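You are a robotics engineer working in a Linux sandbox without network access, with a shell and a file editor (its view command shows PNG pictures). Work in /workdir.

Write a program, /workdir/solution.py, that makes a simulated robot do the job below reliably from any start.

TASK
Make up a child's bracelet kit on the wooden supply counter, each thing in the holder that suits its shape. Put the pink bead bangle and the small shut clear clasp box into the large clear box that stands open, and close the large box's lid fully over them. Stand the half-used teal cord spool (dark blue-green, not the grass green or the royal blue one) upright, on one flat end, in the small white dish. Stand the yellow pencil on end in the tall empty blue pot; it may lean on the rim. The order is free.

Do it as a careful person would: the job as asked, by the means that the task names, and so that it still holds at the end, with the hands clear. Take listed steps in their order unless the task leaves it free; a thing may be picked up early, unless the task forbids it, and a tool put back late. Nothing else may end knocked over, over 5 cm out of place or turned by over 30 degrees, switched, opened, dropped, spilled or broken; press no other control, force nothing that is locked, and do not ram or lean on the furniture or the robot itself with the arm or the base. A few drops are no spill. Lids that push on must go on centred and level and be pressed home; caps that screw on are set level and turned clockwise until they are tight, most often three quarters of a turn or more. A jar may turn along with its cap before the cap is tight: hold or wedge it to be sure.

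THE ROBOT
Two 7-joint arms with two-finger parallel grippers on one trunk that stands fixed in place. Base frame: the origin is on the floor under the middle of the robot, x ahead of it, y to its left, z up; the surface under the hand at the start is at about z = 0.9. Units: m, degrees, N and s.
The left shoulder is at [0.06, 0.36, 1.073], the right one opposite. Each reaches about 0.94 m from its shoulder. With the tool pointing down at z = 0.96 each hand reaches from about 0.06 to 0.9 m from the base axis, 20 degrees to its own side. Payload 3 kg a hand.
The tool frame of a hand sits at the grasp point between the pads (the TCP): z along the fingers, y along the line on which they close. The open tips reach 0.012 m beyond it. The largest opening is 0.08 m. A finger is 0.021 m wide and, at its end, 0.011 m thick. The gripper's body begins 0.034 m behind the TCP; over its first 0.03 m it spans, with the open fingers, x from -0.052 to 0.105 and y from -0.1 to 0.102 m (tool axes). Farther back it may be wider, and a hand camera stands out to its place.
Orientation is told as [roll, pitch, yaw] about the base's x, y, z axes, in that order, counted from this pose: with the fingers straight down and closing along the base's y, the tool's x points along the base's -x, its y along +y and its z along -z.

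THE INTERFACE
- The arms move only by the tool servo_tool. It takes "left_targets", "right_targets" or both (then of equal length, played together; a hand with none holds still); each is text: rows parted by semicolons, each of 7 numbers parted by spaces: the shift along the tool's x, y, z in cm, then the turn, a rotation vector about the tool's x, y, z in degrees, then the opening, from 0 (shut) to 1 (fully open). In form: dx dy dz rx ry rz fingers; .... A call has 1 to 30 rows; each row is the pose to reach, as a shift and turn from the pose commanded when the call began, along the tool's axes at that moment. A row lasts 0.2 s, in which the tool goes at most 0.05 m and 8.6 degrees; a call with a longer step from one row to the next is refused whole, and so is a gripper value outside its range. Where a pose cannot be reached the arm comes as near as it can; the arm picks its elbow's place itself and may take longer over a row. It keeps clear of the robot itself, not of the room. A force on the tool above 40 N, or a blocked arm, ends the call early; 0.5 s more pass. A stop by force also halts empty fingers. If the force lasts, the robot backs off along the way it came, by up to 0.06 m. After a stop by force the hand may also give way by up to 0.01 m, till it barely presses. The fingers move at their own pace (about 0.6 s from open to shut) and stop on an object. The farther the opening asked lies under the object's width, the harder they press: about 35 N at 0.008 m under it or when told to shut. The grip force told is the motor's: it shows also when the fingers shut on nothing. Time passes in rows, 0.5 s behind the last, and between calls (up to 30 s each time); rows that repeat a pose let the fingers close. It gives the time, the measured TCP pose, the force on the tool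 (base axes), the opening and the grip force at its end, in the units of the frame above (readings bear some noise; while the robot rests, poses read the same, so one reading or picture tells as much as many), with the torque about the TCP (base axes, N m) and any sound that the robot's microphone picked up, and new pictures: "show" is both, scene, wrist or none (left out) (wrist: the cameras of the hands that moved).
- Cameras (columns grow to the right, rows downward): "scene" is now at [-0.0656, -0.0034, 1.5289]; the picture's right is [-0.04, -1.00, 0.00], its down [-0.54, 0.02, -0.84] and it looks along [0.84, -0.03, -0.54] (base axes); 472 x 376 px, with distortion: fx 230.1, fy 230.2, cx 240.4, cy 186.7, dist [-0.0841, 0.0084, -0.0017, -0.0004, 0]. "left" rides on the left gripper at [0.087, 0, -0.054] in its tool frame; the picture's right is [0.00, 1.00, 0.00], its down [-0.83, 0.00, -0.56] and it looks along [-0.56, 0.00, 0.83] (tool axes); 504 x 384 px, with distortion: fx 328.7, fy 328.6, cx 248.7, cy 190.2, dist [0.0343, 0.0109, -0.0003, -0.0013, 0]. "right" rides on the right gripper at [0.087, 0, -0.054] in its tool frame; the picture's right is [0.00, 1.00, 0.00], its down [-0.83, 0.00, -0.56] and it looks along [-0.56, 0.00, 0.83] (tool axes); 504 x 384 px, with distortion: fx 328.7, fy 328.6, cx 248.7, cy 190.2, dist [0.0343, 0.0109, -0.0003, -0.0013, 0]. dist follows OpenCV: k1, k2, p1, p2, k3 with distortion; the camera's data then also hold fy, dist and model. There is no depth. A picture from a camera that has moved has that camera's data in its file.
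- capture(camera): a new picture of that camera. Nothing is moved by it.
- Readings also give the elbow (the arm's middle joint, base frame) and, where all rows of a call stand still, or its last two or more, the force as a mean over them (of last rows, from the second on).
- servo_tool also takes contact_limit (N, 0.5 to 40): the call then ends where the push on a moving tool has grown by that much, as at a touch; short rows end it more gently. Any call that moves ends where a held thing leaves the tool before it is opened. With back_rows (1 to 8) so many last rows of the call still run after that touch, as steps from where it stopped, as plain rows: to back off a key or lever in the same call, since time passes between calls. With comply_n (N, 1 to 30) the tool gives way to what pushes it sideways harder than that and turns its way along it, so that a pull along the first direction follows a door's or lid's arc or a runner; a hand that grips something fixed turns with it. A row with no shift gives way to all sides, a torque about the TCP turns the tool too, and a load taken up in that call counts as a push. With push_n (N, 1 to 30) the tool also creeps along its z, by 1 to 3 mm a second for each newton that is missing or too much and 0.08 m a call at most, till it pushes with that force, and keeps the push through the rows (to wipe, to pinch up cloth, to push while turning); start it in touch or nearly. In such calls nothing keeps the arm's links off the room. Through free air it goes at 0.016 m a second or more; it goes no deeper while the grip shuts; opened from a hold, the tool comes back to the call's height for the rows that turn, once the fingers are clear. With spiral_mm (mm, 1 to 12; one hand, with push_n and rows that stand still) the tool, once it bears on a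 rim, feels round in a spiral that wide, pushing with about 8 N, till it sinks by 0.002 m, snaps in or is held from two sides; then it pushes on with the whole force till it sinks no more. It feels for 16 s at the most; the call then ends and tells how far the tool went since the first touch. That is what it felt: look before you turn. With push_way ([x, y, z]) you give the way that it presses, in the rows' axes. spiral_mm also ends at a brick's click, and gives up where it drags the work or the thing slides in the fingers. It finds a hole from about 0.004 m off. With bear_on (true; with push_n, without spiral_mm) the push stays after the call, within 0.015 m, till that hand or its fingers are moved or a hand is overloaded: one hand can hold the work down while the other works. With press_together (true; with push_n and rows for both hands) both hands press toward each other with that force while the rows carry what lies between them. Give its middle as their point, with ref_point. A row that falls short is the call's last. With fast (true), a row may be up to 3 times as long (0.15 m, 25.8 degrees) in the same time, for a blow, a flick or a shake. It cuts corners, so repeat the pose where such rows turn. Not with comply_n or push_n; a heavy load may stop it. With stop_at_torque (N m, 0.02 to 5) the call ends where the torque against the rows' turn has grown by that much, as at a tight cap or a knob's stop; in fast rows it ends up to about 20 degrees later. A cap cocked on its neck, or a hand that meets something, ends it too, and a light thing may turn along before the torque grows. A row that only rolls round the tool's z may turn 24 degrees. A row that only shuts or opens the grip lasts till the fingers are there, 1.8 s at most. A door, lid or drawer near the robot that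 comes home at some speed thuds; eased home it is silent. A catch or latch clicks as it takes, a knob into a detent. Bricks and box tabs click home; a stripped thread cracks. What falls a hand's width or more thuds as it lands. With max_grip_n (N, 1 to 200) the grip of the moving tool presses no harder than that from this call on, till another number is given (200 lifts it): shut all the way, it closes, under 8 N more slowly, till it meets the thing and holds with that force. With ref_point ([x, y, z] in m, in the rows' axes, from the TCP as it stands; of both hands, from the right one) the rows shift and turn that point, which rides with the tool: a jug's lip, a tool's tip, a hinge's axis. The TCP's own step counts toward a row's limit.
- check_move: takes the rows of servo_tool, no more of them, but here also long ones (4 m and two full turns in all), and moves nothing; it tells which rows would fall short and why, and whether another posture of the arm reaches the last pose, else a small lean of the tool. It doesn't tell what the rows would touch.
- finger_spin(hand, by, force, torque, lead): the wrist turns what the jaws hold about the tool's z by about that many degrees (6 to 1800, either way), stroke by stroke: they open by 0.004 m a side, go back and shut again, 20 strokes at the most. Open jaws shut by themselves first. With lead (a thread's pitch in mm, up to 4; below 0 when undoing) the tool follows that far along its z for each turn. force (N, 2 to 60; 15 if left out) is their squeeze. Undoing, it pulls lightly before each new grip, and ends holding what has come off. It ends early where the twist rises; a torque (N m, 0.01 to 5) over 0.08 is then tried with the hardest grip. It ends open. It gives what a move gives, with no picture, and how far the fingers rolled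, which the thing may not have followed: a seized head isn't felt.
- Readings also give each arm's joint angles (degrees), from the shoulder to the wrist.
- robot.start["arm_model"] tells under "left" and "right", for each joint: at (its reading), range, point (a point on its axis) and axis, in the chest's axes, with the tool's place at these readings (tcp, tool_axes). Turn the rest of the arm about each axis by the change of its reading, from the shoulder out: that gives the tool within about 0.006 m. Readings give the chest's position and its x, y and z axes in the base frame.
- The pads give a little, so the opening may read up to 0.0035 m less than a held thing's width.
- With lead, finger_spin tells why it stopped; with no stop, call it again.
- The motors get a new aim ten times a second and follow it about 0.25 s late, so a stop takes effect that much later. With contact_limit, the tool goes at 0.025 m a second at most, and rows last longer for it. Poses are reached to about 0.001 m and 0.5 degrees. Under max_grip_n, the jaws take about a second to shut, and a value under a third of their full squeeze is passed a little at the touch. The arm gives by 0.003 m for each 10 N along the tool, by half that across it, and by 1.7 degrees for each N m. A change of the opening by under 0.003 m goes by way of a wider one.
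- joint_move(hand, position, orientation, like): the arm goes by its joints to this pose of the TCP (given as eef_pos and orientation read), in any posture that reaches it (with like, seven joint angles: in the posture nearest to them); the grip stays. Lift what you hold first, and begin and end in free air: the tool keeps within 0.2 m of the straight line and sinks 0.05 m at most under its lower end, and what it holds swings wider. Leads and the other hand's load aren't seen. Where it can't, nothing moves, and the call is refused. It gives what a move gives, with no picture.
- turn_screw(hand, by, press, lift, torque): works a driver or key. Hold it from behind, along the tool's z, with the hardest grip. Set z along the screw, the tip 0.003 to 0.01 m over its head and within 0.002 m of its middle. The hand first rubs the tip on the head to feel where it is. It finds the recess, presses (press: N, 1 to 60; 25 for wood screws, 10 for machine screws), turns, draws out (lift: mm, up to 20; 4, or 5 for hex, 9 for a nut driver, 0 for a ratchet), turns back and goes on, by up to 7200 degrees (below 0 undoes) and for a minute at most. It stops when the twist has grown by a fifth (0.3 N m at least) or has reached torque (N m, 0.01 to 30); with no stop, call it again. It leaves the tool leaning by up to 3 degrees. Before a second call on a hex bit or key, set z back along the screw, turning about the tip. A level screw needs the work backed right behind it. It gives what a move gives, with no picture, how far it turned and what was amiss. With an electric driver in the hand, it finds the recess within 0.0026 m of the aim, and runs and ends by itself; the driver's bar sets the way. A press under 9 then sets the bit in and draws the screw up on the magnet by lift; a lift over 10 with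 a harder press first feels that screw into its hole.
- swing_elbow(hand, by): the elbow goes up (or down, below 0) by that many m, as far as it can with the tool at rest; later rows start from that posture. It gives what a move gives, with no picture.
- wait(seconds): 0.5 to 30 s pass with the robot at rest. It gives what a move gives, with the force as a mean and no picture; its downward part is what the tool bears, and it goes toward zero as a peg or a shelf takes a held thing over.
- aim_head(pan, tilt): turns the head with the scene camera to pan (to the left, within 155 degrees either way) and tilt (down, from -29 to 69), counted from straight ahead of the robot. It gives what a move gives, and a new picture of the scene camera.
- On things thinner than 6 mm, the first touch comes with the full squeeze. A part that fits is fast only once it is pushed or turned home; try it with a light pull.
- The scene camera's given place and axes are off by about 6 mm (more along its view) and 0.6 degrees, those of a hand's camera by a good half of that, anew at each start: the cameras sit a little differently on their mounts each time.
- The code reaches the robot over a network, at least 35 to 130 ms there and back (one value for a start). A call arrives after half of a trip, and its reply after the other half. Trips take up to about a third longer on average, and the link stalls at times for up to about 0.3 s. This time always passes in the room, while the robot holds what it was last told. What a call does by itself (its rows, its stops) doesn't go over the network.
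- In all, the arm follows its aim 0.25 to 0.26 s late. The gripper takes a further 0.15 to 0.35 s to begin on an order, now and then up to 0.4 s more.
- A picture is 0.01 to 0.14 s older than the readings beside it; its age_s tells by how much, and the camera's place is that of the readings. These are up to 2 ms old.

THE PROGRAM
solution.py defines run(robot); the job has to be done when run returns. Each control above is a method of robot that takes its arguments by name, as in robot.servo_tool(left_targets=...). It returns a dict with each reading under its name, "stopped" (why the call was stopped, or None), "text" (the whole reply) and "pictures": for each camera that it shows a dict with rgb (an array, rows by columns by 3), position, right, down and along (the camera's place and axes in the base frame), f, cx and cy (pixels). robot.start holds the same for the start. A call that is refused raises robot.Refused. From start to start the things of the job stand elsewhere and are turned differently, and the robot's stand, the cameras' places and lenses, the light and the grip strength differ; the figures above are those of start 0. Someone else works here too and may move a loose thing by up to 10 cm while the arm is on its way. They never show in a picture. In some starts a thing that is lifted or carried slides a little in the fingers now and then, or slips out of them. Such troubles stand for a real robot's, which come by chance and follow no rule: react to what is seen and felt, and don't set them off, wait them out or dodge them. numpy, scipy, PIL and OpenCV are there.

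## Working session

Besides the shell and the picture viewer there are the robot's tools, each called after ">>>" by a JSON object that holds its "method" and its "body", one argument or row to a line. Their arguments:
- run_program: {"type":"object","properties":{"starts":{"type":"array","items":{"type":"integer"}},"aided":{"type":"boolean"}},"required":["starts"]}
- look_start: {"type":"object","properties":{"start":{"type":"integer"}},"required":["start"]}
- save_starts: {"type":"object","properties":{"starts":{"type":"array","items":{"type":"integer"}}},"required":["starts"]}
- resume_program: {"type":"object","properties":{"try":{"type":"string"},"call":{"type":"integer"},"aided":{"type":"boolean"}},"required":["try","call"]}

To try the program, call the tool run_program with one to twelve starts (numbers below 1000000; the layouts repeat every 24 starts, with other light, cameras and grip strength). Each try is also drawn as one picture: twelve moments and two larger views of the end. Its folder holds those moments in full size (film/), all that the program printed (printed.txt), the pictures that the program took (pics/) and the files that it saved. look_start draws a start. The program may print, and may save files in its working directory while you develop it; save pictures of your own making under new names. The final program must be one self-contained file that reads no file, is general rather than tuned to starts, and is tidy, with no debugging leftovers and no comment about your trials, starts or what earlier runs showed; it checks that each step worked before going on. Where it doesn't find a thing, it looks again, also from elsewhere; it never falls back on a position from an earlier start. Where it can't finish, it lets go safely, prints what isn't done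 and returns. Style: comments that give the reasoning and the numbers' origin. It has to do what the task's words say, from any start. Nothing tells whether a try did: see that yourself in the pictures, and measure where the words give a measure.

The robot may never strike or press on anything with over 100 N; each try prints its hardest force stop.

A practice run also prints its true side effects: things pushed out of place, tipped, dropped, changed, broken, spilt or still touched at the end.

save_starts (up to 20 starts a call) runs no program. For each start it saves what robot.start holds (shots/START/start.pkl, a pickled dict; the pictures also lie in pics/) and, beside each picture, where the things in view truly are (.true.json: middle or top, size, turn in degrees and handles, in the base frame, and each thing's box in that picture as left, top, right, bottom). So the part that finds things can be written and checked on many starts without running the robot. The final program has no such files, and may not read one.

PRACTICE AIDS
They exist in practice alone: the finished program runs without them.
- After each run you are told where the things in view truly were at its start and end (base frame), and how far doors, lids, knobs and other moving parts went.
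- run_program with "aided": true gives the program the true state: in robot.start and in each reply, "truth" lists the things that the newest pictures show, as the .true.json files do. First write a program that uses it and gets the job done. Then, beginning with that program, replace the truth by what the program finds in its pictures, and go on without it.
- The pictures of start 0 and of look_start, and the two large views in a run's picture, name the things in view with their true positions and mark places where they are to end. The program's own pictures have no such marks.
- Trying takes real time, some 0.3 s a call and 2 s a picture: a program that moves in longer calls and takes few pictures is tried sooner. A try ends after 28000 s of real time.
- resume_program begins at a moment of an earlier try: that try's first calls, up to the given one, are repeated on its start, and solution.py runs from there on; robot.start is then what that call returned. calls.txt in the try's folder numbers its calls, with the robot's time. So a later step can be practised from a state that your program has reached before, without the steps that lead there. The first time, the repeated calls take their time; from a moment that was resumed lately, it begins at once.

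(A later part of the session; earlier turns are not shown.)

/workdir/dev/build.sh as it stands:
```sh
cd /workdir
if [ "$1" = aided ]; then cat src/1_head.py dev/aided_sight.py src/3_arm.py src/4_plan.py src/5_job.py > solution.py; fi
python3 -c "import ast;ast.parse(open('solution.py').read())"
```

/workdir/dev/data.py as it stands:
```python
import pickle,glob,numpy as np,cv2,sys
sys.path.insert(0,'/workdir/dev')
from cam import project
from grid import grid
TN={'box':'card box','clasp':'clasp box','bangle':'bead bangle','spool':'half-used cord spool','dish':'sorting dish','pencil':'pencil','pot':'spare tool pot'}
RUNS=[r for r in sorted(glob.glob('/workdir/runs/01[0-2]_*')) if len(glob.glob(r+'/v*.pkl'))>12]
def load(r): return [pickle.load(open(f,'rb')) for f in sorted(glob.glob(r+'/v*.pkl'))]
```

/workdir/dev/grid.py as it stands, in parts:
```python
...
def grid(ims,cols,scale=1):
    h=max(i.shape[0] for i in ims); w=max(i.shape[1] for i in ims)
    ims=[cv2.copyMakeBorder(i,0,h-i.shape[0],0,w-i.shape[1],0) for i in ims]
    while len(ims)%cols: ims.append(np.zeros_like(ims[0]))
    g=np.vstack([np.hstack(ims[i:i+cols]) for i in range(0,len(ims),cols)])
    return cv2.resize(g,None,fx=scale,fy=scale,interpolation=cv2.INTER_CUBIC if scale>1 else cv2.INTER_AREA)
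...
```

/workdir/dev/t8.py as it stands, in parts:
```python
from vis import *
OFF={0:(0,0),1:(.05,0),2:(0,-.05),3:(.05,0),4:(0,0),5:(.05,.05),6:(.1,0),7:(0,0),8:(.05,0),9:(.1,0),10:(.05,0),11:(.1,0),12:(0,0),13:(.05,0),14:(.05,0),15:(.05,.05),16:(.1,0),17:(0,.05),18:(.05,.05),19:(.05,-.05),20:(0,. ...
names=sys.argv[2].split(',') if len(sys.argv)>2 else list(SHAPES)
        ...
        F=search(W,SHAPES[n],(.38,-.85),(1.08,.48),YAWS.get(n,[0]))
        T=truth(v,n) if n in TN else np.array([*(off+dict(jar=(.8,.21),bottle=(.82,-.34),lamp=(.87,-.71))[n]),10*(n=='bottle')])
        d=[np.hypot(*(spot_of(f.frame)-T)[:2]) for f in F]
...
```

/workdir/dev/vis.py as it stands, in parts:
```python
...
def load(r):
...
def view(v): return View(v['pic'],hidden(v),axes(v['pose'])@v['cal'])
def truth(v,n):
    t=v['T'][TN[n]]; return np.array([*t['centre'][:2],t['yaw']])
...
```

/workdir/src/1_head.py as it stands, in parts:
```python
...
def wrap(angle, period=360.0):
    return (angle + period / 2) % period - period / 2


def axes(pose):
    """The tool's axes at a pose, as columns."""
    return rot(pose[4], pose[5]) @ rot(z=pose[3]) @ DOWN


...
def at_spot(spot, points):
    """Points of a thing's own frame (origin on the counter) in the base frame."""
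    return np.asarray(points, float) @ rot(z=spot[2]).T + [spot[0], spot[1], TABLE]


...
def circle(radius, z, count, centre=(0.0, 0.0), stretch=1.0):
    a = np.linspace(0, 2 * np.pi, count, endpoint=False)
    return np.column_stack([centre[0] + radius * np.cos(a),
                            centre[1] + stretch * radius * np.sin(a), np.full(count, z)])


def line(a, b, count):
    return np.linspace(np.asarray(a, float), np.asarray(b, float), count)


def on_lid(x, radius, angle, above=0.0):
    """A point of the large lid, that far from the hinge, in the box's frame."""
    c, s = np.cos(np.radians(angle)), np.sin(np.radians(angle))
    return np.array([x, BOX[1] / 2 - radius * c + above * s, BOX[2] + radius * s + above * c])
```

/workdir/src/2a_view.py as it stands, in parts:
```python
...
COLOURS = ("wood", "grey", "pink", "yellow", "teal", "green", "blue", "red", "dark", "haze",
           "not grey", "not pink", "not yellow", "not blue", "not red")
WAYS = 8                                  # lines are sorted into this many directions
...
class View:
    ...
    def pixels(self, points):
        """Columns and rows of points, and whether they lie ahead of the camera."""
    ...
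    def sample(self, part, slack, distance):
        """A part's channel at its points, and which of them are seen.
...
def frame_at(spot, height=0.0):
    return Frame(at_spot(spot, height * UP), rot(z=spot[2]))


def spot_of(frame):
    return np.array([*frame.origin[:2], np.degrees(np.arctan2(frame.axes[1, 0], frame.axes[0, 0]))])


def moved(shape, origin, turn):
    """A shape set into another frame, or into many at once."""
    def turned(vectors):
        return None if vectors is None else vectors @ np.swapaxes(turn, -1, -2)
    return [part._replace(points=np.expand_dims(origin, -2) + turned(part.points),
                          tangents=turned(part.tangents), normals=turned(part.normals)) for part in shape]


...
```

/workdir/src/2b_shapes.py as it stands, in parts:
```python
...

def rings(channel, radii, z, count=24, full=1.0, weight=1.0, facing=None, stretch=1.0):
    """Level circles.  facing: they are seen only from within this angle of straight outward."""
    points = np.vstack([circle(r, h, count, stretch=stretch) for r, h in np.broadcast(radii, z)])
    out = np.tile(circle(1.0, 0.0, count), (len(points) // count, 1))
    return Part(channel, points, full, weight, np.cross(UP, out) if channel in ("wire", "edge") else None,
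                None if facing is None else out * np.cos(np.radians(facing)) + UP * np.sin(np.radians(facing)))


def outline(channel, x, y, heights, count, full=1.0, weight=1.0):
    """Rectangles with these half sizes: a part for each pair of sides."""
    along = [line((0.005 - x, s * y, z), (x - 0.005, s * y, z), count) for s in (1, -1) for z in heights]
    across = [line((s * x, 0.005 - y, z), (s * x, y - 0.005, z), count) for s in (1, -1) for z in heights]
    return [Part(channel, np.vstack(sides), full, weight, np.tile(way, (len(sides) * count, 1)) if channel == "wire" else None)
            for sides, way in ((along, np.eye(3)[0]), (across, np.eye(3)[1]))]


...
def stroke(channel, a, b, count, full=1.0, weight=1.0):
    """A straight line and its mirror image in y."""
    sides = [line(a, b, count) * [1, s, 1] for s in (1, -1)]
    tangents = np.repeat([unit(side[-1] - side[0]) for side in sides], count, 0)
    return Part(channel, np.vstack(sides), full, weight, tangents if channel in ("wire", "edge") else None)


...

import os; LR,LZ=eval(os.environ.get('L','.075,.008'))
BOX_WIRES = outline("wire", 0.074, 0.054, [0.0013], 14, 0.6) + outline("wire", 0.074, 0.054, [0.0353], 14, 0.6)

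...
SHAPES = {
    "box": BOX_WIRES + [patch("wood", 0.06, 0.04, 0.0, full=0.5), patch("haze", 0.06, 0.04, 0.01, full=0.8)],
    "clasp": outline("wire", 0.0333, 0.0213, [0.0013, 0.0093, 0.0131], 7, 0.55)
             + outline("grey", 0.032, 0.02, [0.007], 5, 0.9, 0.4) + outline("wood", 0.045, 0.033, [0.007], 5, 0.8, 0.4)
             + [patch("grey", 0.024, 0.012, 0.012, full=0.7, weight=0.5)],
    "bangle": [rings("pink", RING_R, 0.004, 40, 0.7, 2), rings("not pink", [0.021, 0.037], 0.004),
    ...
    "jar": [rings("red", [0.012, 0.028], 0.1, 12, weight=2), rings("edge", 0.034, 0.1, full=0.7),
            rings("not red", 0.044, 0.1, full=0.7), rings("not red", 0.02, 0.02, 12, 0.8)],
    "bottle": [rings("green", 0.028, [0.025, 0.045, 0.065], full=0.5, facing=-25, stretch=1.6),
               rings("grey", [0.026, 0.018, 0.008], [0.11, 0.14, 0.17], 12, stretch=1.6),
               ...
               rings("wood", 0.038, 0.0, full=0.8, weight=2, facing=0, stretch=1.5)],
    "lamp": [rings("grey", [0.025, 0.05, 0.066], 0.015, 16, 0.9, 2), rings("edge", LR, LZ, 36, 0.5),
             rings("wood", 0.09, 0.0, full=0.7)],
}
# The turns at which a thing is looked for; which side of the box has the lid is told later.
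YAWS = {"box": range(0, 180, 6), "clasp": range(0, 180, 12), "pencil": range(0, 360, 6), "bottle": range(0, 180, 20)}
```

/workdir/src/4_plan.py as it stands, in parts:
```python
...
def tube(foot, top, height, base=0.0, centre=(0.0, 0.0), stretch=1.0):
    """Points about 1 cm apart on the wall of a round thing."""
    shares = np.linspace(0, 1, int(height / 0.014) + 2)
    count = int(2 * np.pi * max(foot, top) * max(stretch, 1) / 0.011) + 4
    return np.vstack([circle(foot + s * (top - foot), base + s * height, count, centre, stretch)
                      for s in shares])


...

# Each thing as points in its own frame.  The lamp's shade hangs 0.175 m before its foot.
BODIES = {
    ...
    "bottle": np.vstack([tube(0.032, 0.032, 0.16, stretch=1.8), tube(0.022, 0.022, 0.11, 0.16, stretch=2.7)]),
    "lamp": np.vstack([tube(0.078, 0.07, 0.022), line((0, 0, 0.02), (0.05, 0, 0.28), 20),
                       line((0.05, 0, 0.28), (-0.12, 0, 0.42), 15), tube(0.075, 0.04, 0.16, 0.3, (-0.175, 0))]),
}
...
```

```bash
cd /workdir; sed -i 's/"not blue", "not red")/"not green", "not red")/' src/2a_view.py; python3 - <<'E'
s=open('src/2b_shapes.py').read()
s=s.replace('''rings("grey", [0.025, 0.05, 0.066], 0.015, 16, 0.9, 2)''','''rings("grey", [0.03, 0.055, 0.077], 0.015, 16, 0.9, 2)''').replace('rings("wood", 0.09, 0.0, full=0.7)','rings("wood", 0.1, 0.005, full=0.7)')
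open('src/2b_shapes.py','w').write(s)
E
cd dev; sed -i 's/lamp=(.87,-.71)/lamp=(.89,-.71)/' t8.py; export OMP_NUM_THREADS=1 OPENBLAS_NUM_THREADS=1; (for l in .085,.012 .085,.006 .089,.01; do echo $l; L=$l python3 t8.py "[::4]" lamp; done > a.txt & python3 t8.py "" clasp,bottle > b.txt; wait); cat a.txt b.txt
```

```text
.085,.012
/010_start0 |lam 4 0.94/0.61 [0.92 0.56 0.85] [4. 1.] t1.0
011_start28 |lam 5 1.02/0.60 [0.98 0.78 0.92] [ 4. -2.] t1.0
012_start25 |lam 7 0.98/0.59 [0.96 0.67 0.93] [7. 2.] t1.5
012_start35 |lam 11 0.96/0.71 [0.98 0.54 0.85] [10.  6.] t1.3
012_start39 |!!lam 100 0.96/0.96 [1.   0.62 0.82] [  9. -99.] t1.4
.085,.006
/010_start0 |lam 11 0.93/0.60 [0.93 0.54 0.83] [11. -4.] t1.1
011_start28 |lam 12 1.01/0.60 [0.98 0.74 0.93] [10. -6.] t1.1
012_start25 |!!lam 16 0.96/0.59 [0.97 0.54 0.93] [16.  3.] t1.3
012_start35 |!!lam 23 0.94/0.73 [0.96 0.56 0.79] [23. -2.] t1.2
012_start39 |!!lam 106 0.94/0.94 [0.98 0.58 0.84] [  13. -105.] t1.2
.089,.01
/010_start0 |lam 10 0.94/0.60 [0.94 0.55 0.84] [10. -1.] t1.0
011_start28 |lam 9 1.00/0.60 [0.99 0.68 0.92] [ 8. -2.] t1.1
012_start25 |lam 9 0.99/0.60 [1.   0.62 0.85] [8. 4.] t1.7
012_start35 |lam 8 0.97/0.73 [0.98 0.55 0.86] [7. 5.] t1.2
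012_start39 |!!lam 101 0.96/0.96 [1.   0.63 0.82] [  15. -100.] t1.3
/010_start0 |cla 2°0 1.07/0.70 [0.83 0.83 1.   0.99 1.   1.   0.85] [2. 1.] t1.8 |bot 8°2 0.89/0.00 [0.32 0.98 0.65 0.99 0.92 0.9 ] [8. 3.] t2.7
/010_start3 |cla 5°-0 0.97/0.59 [0.59 0.58 1.   0.99 1.   1.   0.85] [0. 5.] t1.9 |bot 13°10 0.90/0.00 [0.27 1.   0.73 0.99 1.   1.  ] [13. -1.] t3.2
011_start25 |cla 1°0 0.94/0.55 [0.49 0.58 0.99 1.   1.   1.   0.82] [-1. -0.] t1.8 |bot 9°4 0.90/0.00 [0.28 1.   0.74 1.   0.95 0.99] [ 9. -1.] t2.7
011_start26 |cla 1°1 0.99/0.62 [0.6  0.67 1.   1.   1.   1.   0.84] [ 1. -0.] t1.6 |!!bot 7°17 0.82/0.78 [0.23 0.89 0.64 0.98 0.5  0.93] [7. 1.] t2.8
011_start28 |cla 2°1 0.95/0.54 [0.57 0.55 1.   1.   1.   1.   0.75] [ 2. -1.] t2.0 |!!bot 13°19 0.90/0.00 [0.32 0.98 0.64 1.   0.97 0.97] [10. -8.] t2.6
011_start29 |cla 2°-0 0.90/0.57 [0.44 0.51 0.99 0.96 1.   1.   0.84] [ 1. -2.] t1.9 |!!bot 16°16 0.92/0.74 [0.45 0.94 0.76 0.97 0.95 0.81] [14. -7.] t2.9
011_start31 |cla 2°0 0.92/0.50 [0.48 0.58 1.   1.   1.   1.   0.75] [-1.  2.] t1.9 |bot 8°-1 0.90/0.77 [0.28 1.   0.69 1.   0.99 1.  ] [ 8. -1.] t2.7
011_start32 |cla 3°-0 0.87/0.49 [0.53 0.44 0.96 0.98 1.   0.98 0.58] [1. 2.] t1.9 |!!bot 20°22 0.85/0.71 [0.21 1.   0.73 0.99 1.   0.87] [20.  2.] t2.8
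012_start25 |cla 1°1 0.94/0.55 [0.49 0.58 1.   1.   1.   1.   0.82] [-1. -0.] t1.8 |bot 9°5 0.90/0.00 [0.27 1.   0.76 1.   0.95 1.  ] [ 9. -1.] t2.7
012_start30 |cla 2°1 1.03/0.60 [0.71 0.7  1.   1.   1.   1.   0.89] [-0.  2.] t1.8 |!!bot 12°24 0.92/0.78 [0.34 0.97 0.72 1.   1.   0.97] [10. -6.] t3.1
012_start33 |cla 6°1 0.83/0.48 [0.43 0.38 0.98 0.99 0.96 0.97 0.8 ] [ 6. -2.] t2.0 |!!bot 16°24 0.84/0.51 [0.31 0.75 0.65 1.   0.67 0.9 ] [15. -6.] t2.9
012_start34 |cla 4°-0 0.95/0.50 [0.55 0.58 0.99 1.   1.   1.   0.75] [ 0. -4.] t1.9 |!!bot 16°4 0.90/0.59 [0.32 0.92 0.67 1.   0.91 0.94] [ 11. -12.] t3.2
012_start35 |cla 4°-0 0.88/0.54 [0.4  0.55 0.94 1.   1.   1.   0.79] [-4. -1.] t1.8 |bot 6°2 0.91/0.00 [0.3  1.   0.73 1.   0.85 0.98] [ 6. -1.] t2.8
012_start36 |cla 0°-0 0.97/0.61 [0.63 0.61 1.   1.   1.   1.   0.67] [-0.  0.] t2.0 |bot 9°9 0.92/0.00 [0.32 1.   0.69 1.   1.   1.  ] [ 7. -6.] t3.2
012_start37 |cla 2°-1 1.01/0.51 [0.67 0.68 1.   1.   1.   1.   0.79] [-1. -2.] t2.0 |bot 11°1 0.92/0.00 [0.31 1.   0.8  1.   0.89 1.  ] [10. -3.] t2.9
012_start38 |cla 2°-2 1.00/0.57 [0.62 0.66 1.   1.   1.   1.   0.9 ] [ 1. -2.] t2.0 |bot 13°4 0.92/0.72 [0.31 1.   0.73 1.   0.83 1.  ] [13. -4.] t3.9
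012_start39 |cla 2°0 0.83/0.50 [0.42 0.4  1.   1.   0.99 1.   0.72] [-1.  2.] t1.9 |!!bot 101°1 0.84/0.84 [0.22 1.   0.66 1.   0.85 0.9 ] [  11. -101.] t3.1
012_start40 |cla 2°-1 0.76/0.61 [0.34 0.33 0.87 0.95 1.   1.   0.69] [ 0. -2.] t2.5 |!!bot 18°20 0.88/0.00 [0.27 1.   0.66 1.   0.84 0.94] [15. -9.] t3.4
```

```bash
cd /workdir; python3 - <<'E'
s=open('src/2b_shapes.py').read()
s=s.replace("import os; LR,LZ=eval(os.environ.get('L','.075,.008'))\n","").replace("LR, LZ","0.085, 0.012")
s=s.replace('''    out = np.tile(circle(1.0, 0.0, count), (len(points) // count, 1))
''','''    out = circle(1.0, 0.0, count, stretch=1 / stretch)
    out = np.tile(out / np.linalg.norm(out, axis=1, keepdims=True), (len(points) // count, 1))
''')
open('src/2b_shapes.py','w').write(s)
E
cd dev; sed -i 's/15:(.05,.05)/15:(.05,-.05)/' t8.py; cat > t11.py <<'E'
from vis import *
exec([l for l in open('t8.py') if l.startswith('OFF')][0])
ims=[]
for r in RUNS[:9:2]:
    L=load(r); s=int(r.split('start')[-1])%24; T=np.array([*(np.array(OFF[s])+(.82,-.34)),10])
    for i in (1,2,3):
        V=view(L[i]); 
        im=cv2.resize(V.camera['rgb'][...,::-1],None,fx=3,fy=3,interpolation=cv2.INTER_CUBIC)
        for p in moved([rings('edge',.022,.002,36,facing=-10,stretch=1.8),rings('edge',.026,.092,36,facing=-15,stretch=1.65),rings('edge',.015,.2,16,facing=-15)],*frame_at(T)):
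            c,rr,a=V.pixels(p.points); a=V.sample(p,0,1)[1]>0
            for x,y in zip(c[a],rr[a]): cv2.circle(im,(int(3*x+1.5),int(3*y+1.5)),2,(0,0,255),-1)
        c,rr,_=V.pixels(at_spot(T,[0,0,.08])); ims.append(cv2.getRectSubPix(im,(360,420),(3*float(c),3*float(rr))))
cv2.imwrite('g.png',grid(ims,5,1))
E
python3 t11.py
```

```text
(no output)
```

View /workdir/dev/g.png

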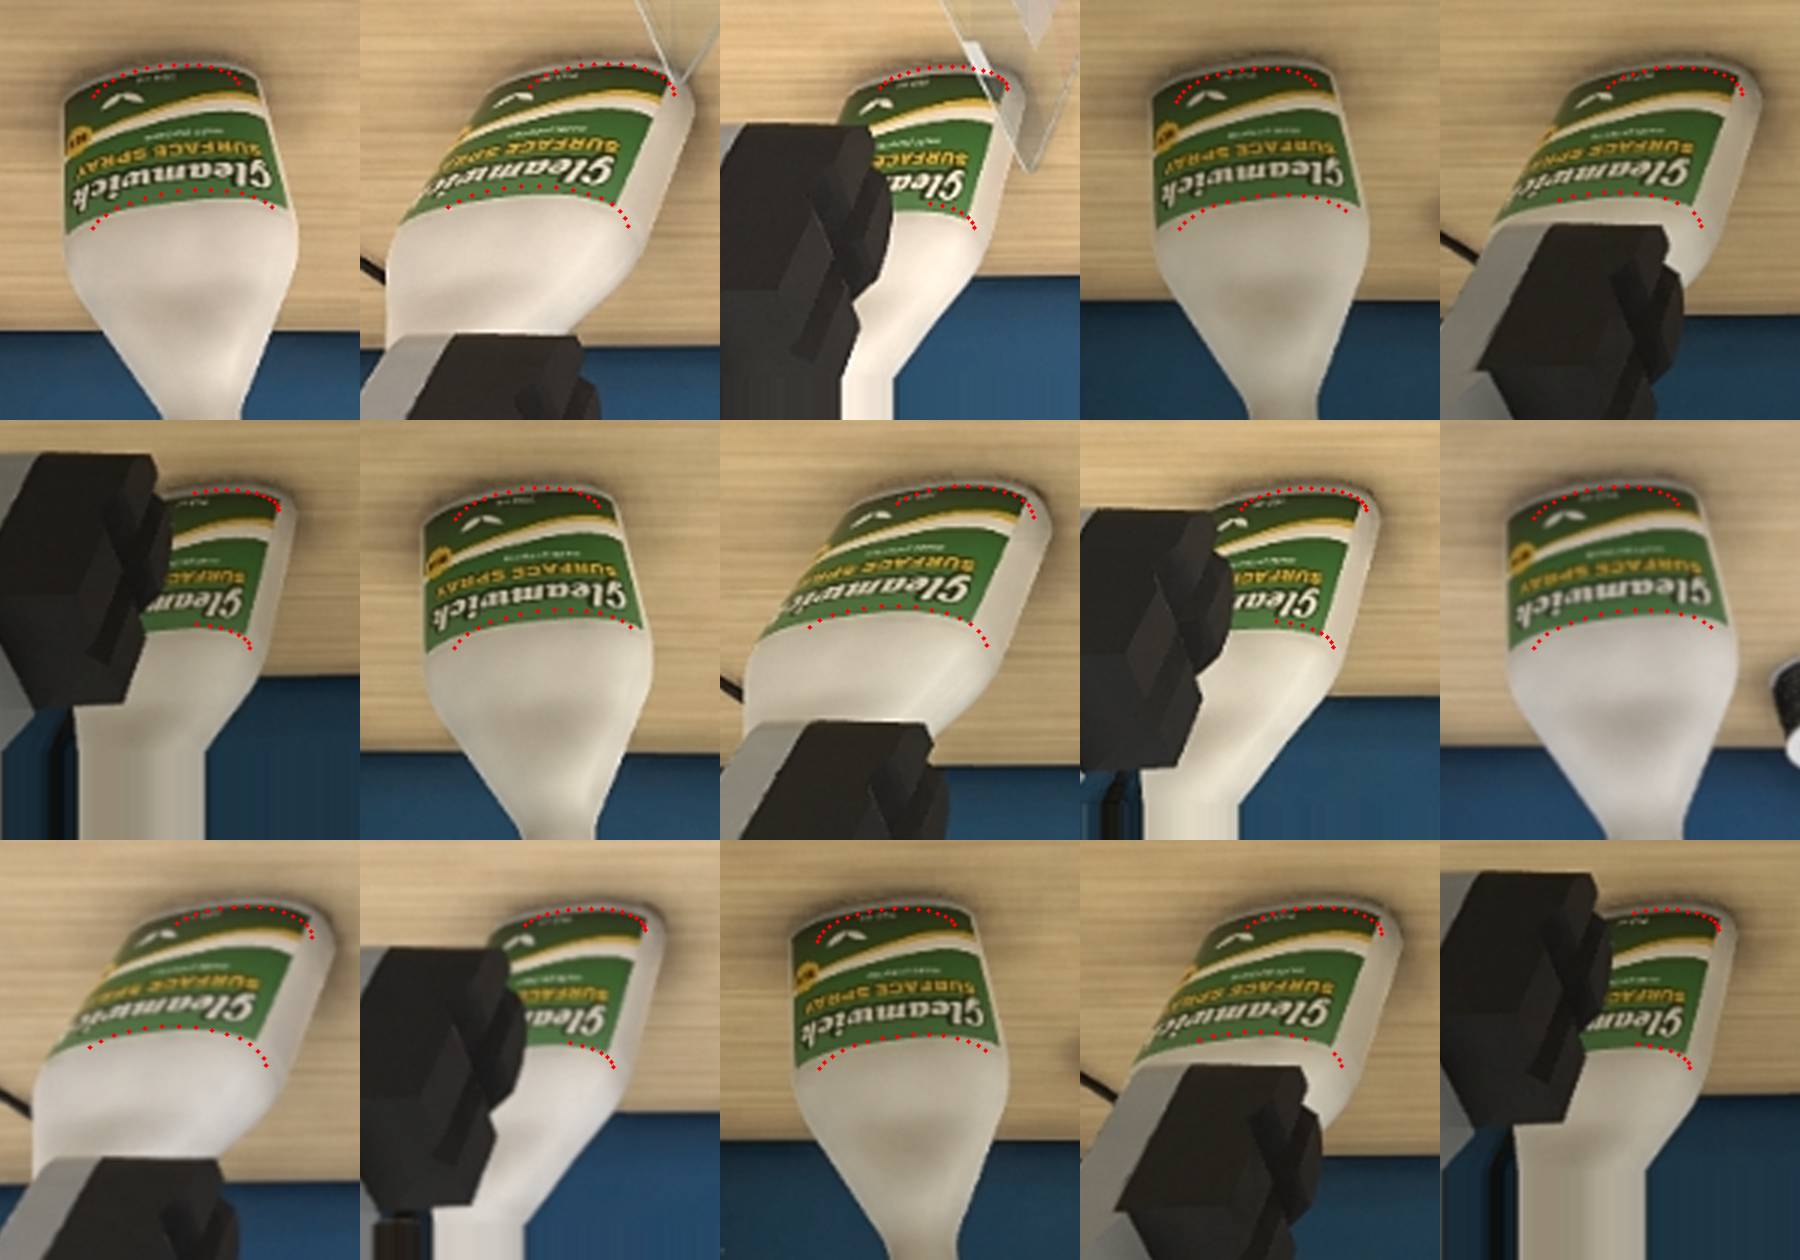

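```bash
cd /workdir; python3 - <<'E'
s=open('src/2b_shapes.py').read()
a=s.index('    "bottle": [');b=s.index('    "lamp": [')
s=s[:a]+'''    # The spray bottle by its green label, and the lamp by its foot.
    "bottle": [stroke("edge", (-0.027, 0, 0.095), (-0.022, 0.036, 0.095), 8, 0.8),
               stroke("edge", (-0.025, 0, 0.004), (-0.02, 0.036, 0.004), 8, 0.8),
               stroke("edge", (-0.02, 0.04, 0.015), (-0.02, 0.04, 0.09), 8, 0.8),
               stroke("green", (-0.026, 0.005, 0.012), (-0.022, 0.033, 0.088), 12, 0.5),
               stroke("grey", (-0.022, 0.033, 0.103), (-0.012, 0.005, 0.17), 8),
               stroke("wood", (-0.038, 0, 0), (-0.034, 0.05, 0), 6)],
'''+s[b:]
s=s.replace('range(0, 180, 20)','range(-80, 100, 20)').replace(', facing=None, stretch=1.0)',', facing=None)').replace('count, stretch=stretch) for','count) for').replace('''    out = circle(1.0, 0.0, count, stretch=1 / stretch)
    out = np.tile(out / np.linalg.norm(out, axis=1, keepdims=True), (len(points) // count, 1))
''','''    out = np.tile(circle(1.0, 0.0, count), (len(points) // count, 1))
''')
open('src/2b_shapes.py','w').write(s)
s=open('src/4_plan.py').read()
s=s.replace("hangs 0.175 m","hangs 0.195 m").replace('''tube(0.078, 0.07, 0.022), line((0, 0, 0.02), (0.05, 0, 0.28), 20),
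                       line((0.05, 0, 0.28), (-0.12, 0, 0.42), 15), tube(0.075, 0.04, 0.16, 0.3, (-0.175, 0))''','''tube(0.087, 0.08, 0.022), line((0, 0, 0.02), (0.03, 0, 0.28), 20),
                       line((0.03, 0, 0.28), (-0.14, 0, 0.42), 15), tube(0.075, 0.04, 0.16, 0.3, (-0.195, 0))''')
open('src/4_plan.py','w').write(s)
E
sed -i 's/"not green", //' src/2a_view.py
cd dev; export OMP_NUM_THREADS=1 OPENBLAS_NUM_THREADS=1; time (python3 t8.py "[:9]" > a.txt & python3 t8.py "[9:]" > b.txt; wait); cat a.txt b.txt
```

```text
/010_start0 |box 2°0 0.99/0.41 |cla 2°0 1.07/0.70 |ban 3 0.99/0.00 |spo 1 0.99/0.00 |dis 2 0.94/0.53 |pen 1°0 0.97/0.57 |pot 1 0.93/0.57 |jar 6 0.95/0.78 |bot 7°-3 0.78/0.00 |lam 4 0.94/0.61
/010_start3 |box 4°-0 0.80/0.50 |cla 5°-0 0.97/0.59 |ban 5 0.98/0.44 |spo 3 0.92/0.00 |dis 1 0.97/0.55 |pen 3°0 0.91/0.69 |pot 2 0.92/0.57 |jar 1 0.93/0.80 |bot 8°-8 0.77/0.00 |lam 7 1.00/0.60
011_start25 |box 4°-0 0.81/0.58 |cla 1°0 0.94/0.55 |ban 1 0.96/0.50 |spo 1 0.99/0.00 |dis 5 0.91/0.56 |pen 1°-1 0.97/0.68 |pot 1 0.94/0.00 |jar 5 0.96/0.84 |bot 6°-5 0.78/0.00 |lam 7 0.98/0.59
011_start26 |box 1°0 0.95/0.63 |cla 1°1 0.99/0.62 |ban 0 0.95/0.47 |spo 1 1.00/0.00 |dis 3 0.92/0.56 |pen 1°1 0.97/0.57 |pot 1 0.93/0.53 |jar 5 0.90/0.74 |bot 7°-5 0.76/0.00 |lam 10 0.93/0.49
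011_start28 |box 1°-0 0.84/0.50 |cla 2°1 0.95/0.54 |ban 2 0.99/0.00 |spo 3 0.95/0.00 |dis 4 0.92/0.54 |pen 1°-1 0.90/0.65 |pot 2 0.89/0.58 |jar 11 0.92/0.81 |bot 5°-5 0.78/0.00 |lam 5 1.02/0.60
011_start29 |box 2°-1 0.77/0.44 |cla 2°-0 0.90/0.57 |ban 2 0.96/0.00 |spo 1 0.96/0.00 |dis 3 0.87/0.55 |pen 2°-1 0.90/0.73 |pot 2 0.94/0.00 |jar 6 0.88/0.77 |bot 9°-3 0.78/0.00 |lam 8 0.89/0.60
011_start31 |box 0°-0 1.02/0.48 |cla 2°0 0.92/0.50 |ban 1 0.97/0.00 |spo 2 1.00/0.00 |dis 3 0.99/0.53 |pen 1°-1 0.97/0.70 |pot 3 0.92/0.58 |jar 4 0.94/0.80 |bot 6°-5 0.77/0.00 |lam 4 1.02/0.61
011_start32 |box 1°0 0.96/0.49 |cla 3°-0 0.87/0.49 |ban 3 0.92/0.00 |spo 1 0.95/0.00 |dis 3 0.97/0.56 |pen 2°0 0.97/0.68 |pot 1 0.95/0.00 |jar 2 0.92/0.80 |bot 9°-6 0.76/0.00 |lam 15 0.99/0.71
012_start25 |box 5°-0 0.80/0.57 |cla 1°1 0.94/0.55 |ban 1 0.96/0.52 |spo 2 1.00/0.00 |dis 5 0.91/0.55 |pen 2°-0 0.97/0.68 |pot 0 0.94/0.00 |jar 4 0.96/0.85 |bot 6°-6 0.77/0.00 |lam 7 0.98/0.59
012_start30 |box 0°0 0.87/0.49 |cla 2°1 1.03/0.60 |ban 1 0.91/0.00 |spo 0 1.01/0.00 |dis 2 0.98/0.53 |pen 1°0 0.97/0.68 |pot 0 0.95/0.00 |jar 3 0.90/0.75 |bot 8°-4 0.79/0.00 |lam 1 1.01/0.59
012_start33 |box 3°-0 0.91/0.51 |cla 6°1 0.83/0.48 |ban 2 0.97/0.00 |spo 1 1.01/0.00 |dis 1 0.97/0.68 |pen 2°-0 0.98/0.67 |pot 2 0.96/0.00 |jar 5 0.89/0.74 |bot 9°-7 0.75/0.00 |lam 9 0.80/0.55
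012_start34 |box 5°0 0.93/0.50 |cla 4°-0 0.95/0.50 |ban 4 0.97/0.00 |spo 1 0.93/0.00 |dis 3 0.86/0.54 |pen 1°1 0.98/0.66 |pot 1 0.93/0.55 |jar 6 0.88/0.71 |bot 6°-3 0.78/0.00 |lam 8 1.01/0.00
012_start35 |box 4°-1 0.74/0.52 |cla 4°-0 0.88/0.54 |ban 4 0.93/0.00 |spo 1 1.00/0.00 |dis 5 0.90/0.55 |pen 1°-1 0.98/0.68 |pot 1 0.95/0.55 |jar 5 0.93/0.84 |bot 6°-6 0.79/0.00 |lam 11 0.96/0.71
012_start36 |box 3°-0 0.88/0.52 |cla 0°-0 0.97/0.61 |ban 2 0.98/0.00 |spo 1 0.93/0.41 |dis 4 0.92/0.55 |pen 2°0 0.93/0.64 |pot 1 0.95/0.54 |jar 4 0.91/0.71 |bot 4°-7 0.81/0.61 |lam 2 1.01/0.60
012_start37 |box 3°-0 0.83/0.47 |cla 2°-1 1.01/0.51 |ban 2 0.97/0.00 |spo 1 0.93/0.00 |dis 1 0.91/0.54 |pen 2°1 0.97/0.69 |pot 1 0.94/0.00 |jar 6 0.91/0.80 |bot 3°-7 0.79/0.00 |lam 3 0.97/0.60
012_start38 |box 3°0 0.83/0.47 |cla 2°-2 1.00/0.57 |ban 3 0.96/0.00 |spo 2 0.98/0.00 |dis 2 0.92/0.56 |pen 1°1 0.96/0.65 |pot 2 0.94/0.00 |jar 4 0.91/0.84 |bot 7°-1 0.76/0.00 |lam 7 0.97/0.73
012_start39 |box 1°-0 0.97/0.48 |cla 2°0 0.83/0.50 |ban 0 0.97/0.60 |spo 1 0.99/0.00 |dis 3 0.97/0.56 |pen 1°0 0.98/0.46 |pot 1 0.95/0.00 |jar 3 0.97/0.81 |bot 6°-7 0.74/0.00 |lam 9 0.96/0.74
012_start40 |box 3°-0 0.82/0.47 |cla 2°-1 0.76/0.61 |ban 2 0.95/0.00 |spo 6 0.93/0.00 |dis 9 0.81/0.58 |pen 1°1 0.88/0.67 |pot 2 0.92/0.55 |jar 11 0.93/0.84 |bot 10°-3 0.75/0.00 |lam 14 0.96/0.71
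real	3m56.302s
user	7m22.612s
sys	0m4.207s
```

```bash
cd /workdir; python3 - <<'E'
s=open('src/2b_shapes.py').read()
s=s.replace('''rings("not red", 0.02, 0.02, 12, 0.8)],''','''rings("haze", 0.033, [0.015, 0.05], 16, 0.8, facing=-25),
            rings("wood", 0.043, 0.0, full=0.8, facing=-25)],''')
open('src/2b_shapes.py','w').write(s)
E
cd dev; cat > t12.py <<'E'
from vis import *
rng=np.random.default_rng(1); R={}
for r in eval('RUNS'+sys.argv[1]):
    for v in load(r):
        if v['tag']=='survey': continue
        n=v['tag'][0]; t=v['T'][TN[n]]
        if t['tilt']>5 or TN[n] not in v['now']: continue
        V=view(v); T=truth(v,n); h=round(t['foot_top_z'][0]-.9,3); yaw=12*(n in YAWS)
        k=n+(' in' if h>.001 else '')+(' held' if v['hold'] else '')+(' lid%d'%(v['T']['card box lid']['now']>50) if n=='box' and not v['hold'] else '')
        t0=time.time(); F=fit([V],SHAPES[n],frame_at(T+rng.uniform(-1,1,3)*[.009,.009,yaw/2],h),[.02,.02,0,0,0,yaw]); t0=time.time()-t0
        e=spot_of(F.frame)-T; neg=[]
        for _ in range(2):
            a=rng.uniform(0,6.3); d=rng.uniform(.035,.09); G=fit([V],SHAPES[n],frame_at(T+[d*np.cos(a),d*np.sin(a),rng.uniform(-1,1)*yaw],h),[.02,.02,0,0,0,yaw])
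            if np.hypot(*(spot_of(G.frame)-T)[:2])>.008: neg.append(G.score*(G.share>.3))
        R.setdefault(k,[]).append((1000*np.hypot(*e[:2]),abs(wrap(e[2]))*(n in YAWS),F.score,F.share,max(neg+[0]),t0,v['id']))
pickle.dump(R,open(sys.argv[2],'wb'))
E
cat > t12s.py <<'E'
import pickle,numpy as np
R={}
for f in('a.pkl','b.pkl'):
    for k,v in pickle.load(open(f,'rb')).items(): R.setdefault(k,[]).extend(v)
for k,v in sorted(R.items()):
    a=np.array([x[:6] for x in v],float); print('%-10s n%d err med %.1f max %.1f yaw %.1f score min %.2f med %.2f share min %.2f neg max %.2f p90 %.2f t %.2f'%(k,len(a),np.median(a[:,0]),a[:,0].max(),a[:,1].max(),a[:,2].min(),np.median(a[:,2]),a[:,3].min(),a[:,4].max(),np.percentile(a[:,4],90),a[:,5].mean()))
    print('      ',[(x[6][4:],*np.round(x[:4],2).tolist()) for x in v if x[0]>4 or x[2]<.72][:6])
E
export OMP_NUM_THREADS=1 OPENBLAS_NUM_THREADS=1; time (python3 t12.py "[:9]" a.pkl & python3 t12.py "[9:]" b.pkl; wait); python3 t12s.py
```

```text
bangle     n41 err med 1.9 max 3.7 yaw 0.0 score min 0.90 med 0.93 share min 0.52 neg max 0.79 p90 0.56 t 0.03
       []
bangle in  n16 err med 2.1 max 4.3 yaw 0.0 score min 0.89 med 0.92 share min 0.98 neg max 0.61 p90 0.56 t 0.03
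       [('start33:13', 4.25, 0.0, 0.89, 1.0)]
box held   n33 err med 0.9 max 2.3 yaw 0.8 score min 1.00 med 1.06 share min 0.59 neg max 0.70 p90 0.65 t 0.12
       []
box lid0   n15 err med 1.1 max 2.2 yaw 0.8 score min 0.68 med 0.87 share min 0.81 neg max 0.68 p90 0.63 t 0.13
       [('start38:16', 1.64, 0.22, 0.68, 1.0)]
box lid1   n15 err med 2.0 max 8.4 yaw 5.6 score min 0.00 med 1.01 share min 0.00 neg max 0.71 p90 0.59 t 0.12
       [('start29:15', 8.36, 5.61, 0.0, 0.0)]
clasp      n75 err med 0.8 max 1.8 yaw 1.0 score min 0.98 med 1.09 share min 0.99 neg max 0.68 p90 0.52 t 0.12
       []
clasp in   n15 err med 0.8 max 1.9 yaw 0.6 score min 0.99 med 1.07 share min 0.98 neg max 0.69 p90 0.61 t 0.11
       []
dish held  n17 err med 1.0 max 1.9 yaw 0.0 score min 0.76 med 0.83 share min 0.31 neg max 0.36 p90 0.34 t 0.05
       []
pencil     n38 err med 2.6 max 8.1 yaw 1.7 score min 0.70 med 0.83 share min 0.29 neg max 0.75 p90 0.62 t 0.09
       [('start3:19', 5.46, 0.28, 0.93, 1.0), ('start3:20', 6.0, 0.37, 0.87, 1.0), ('start32:28', 2.8, 0.3, 0.7, 0.29), ('start32:29', 5.88, 0.52, 0.94, 1.0), ('start32:30', 8.13, 0.29, 0.91, 1.0), ('start36:24', 5.06, 0.25, 0.88, 1.0)]
pot held   n19 err med 7.3 max 9.9 yaw 0.0 score min 0.00 med 0.00 share min 0.00 neg max 0.14 p90 0.00 t 0.00
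       [('start0:25', 4.15, 0.0, 0.0, 0.0), ('start3:21', 9.07, 0.0, 0.0, 0.0), ('start25:37', 4.07, 0.0, 0.0, 0.0), ('start26:23', 6.77, 0.0, 0.0, 0.0), ('start28:26', 8.53, 0.0, 0.0, 0.0), ('start28:27', 9.53, 0.0, 0.0, 0.0)]
spool      n43 err med 1.2 max 12.7 yaw 0.0 score min 0.00 med 0.52 share min 0.00 neg max 0.54 p90 0.36 t 0.07
       [('start0:19', 0.76, 0.0, 0.52, 0.5), ('start0:20', 0.54, 0.0, 0.52, 0.5), ('start3:15', 1.03, 0.0, 0.56, 0.52), ('start26:17', 1.54, 0.0, 0.51, 0.5), ('start26:18', 0.4, 0.0, 0.5, 0.5), ('start28:20', 1.44, 0.0, 0.51, 0.5)]
spool in   n17 err med 1.0 max 2.0 yaw 0.0 score min 0.49 med 0.51 share min 0.50 neg max 0.55 p90 0.36 t 0.07
       [('start0:22', 2.01, 0.0, 0.51, 0.5), ('start3:18', 1.59, 0.0, 0.55, 0.52), ('start26:20', 0.47, 0.0, 0.5, 0.5), ('start28:23', 0.49, 0.0, 0.5, 0.5), ('start29:20', 1.06, 0.0, 0.5, 0.5), ('start32:26', 0.82, 0.0, 0.5, 0.5)]
real	1m28.355s
user	2m17.823s
sys	0m13.821s
```

```bash
cd /workdir/dev; cat > t13.py <<'E'
from vis import *
ALL=[v for r in RUNS for v in load(r)]
ims=[]
for v in [v for v in ALL if v['tag']==('box',) and not v['hold'] and v['T']['card box lid']['now']<3][:4]+[v for v in ALL if v['tag']==('box',) and not v['hold'] and v['T']['card box lid']['now']>90][:2]+[v for v in ALL if v['tag']=='survey' and 'card box lid' in v['now'] and v['id'].endswith(':2')][:3]:
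    V=view(v); a=v['T']['card box lid']['now']; X,R=np.meshgrid(np.arange(-.085,.085,.0003),np.arange(-.009,.12,.0003))
    f=fit([V],SHAPES['box'],frame_at(truth(v,'box')),[.004,.004,0,0,0,2]).frame
    o=on_lid(0,0,a,.002); P=o+X[...,None]*[1,0,0]+R[...,None]*(on_lid(0,1,a,.002)-o)
    c,r,_=V.pixels(f.origin+P@f.axes.T); im=cv2.remap(v['pic']['rgb'][...,::-1],c,r,cv2.INTER_LINEAR)
    for k in np.arange(-.08,.081,.01): im[:8 if abs(k)>.001 else 20,int((k+.085)/.0003)]=(0,0,255)
    for k in np.arange(0,.111,.01): im[int((k+.009)/.0003),:8 if round(k*100)%5 else 20]=(0,0,255)
    ims.append(im); print(a)
cv2.imwrite('g.png',grid(ims,3,1))
E
python3 t13.py
```

```text
-0.0
-0.0
-0.0
-0.0
100.2
100.2
100.1
100.1
100.1
```

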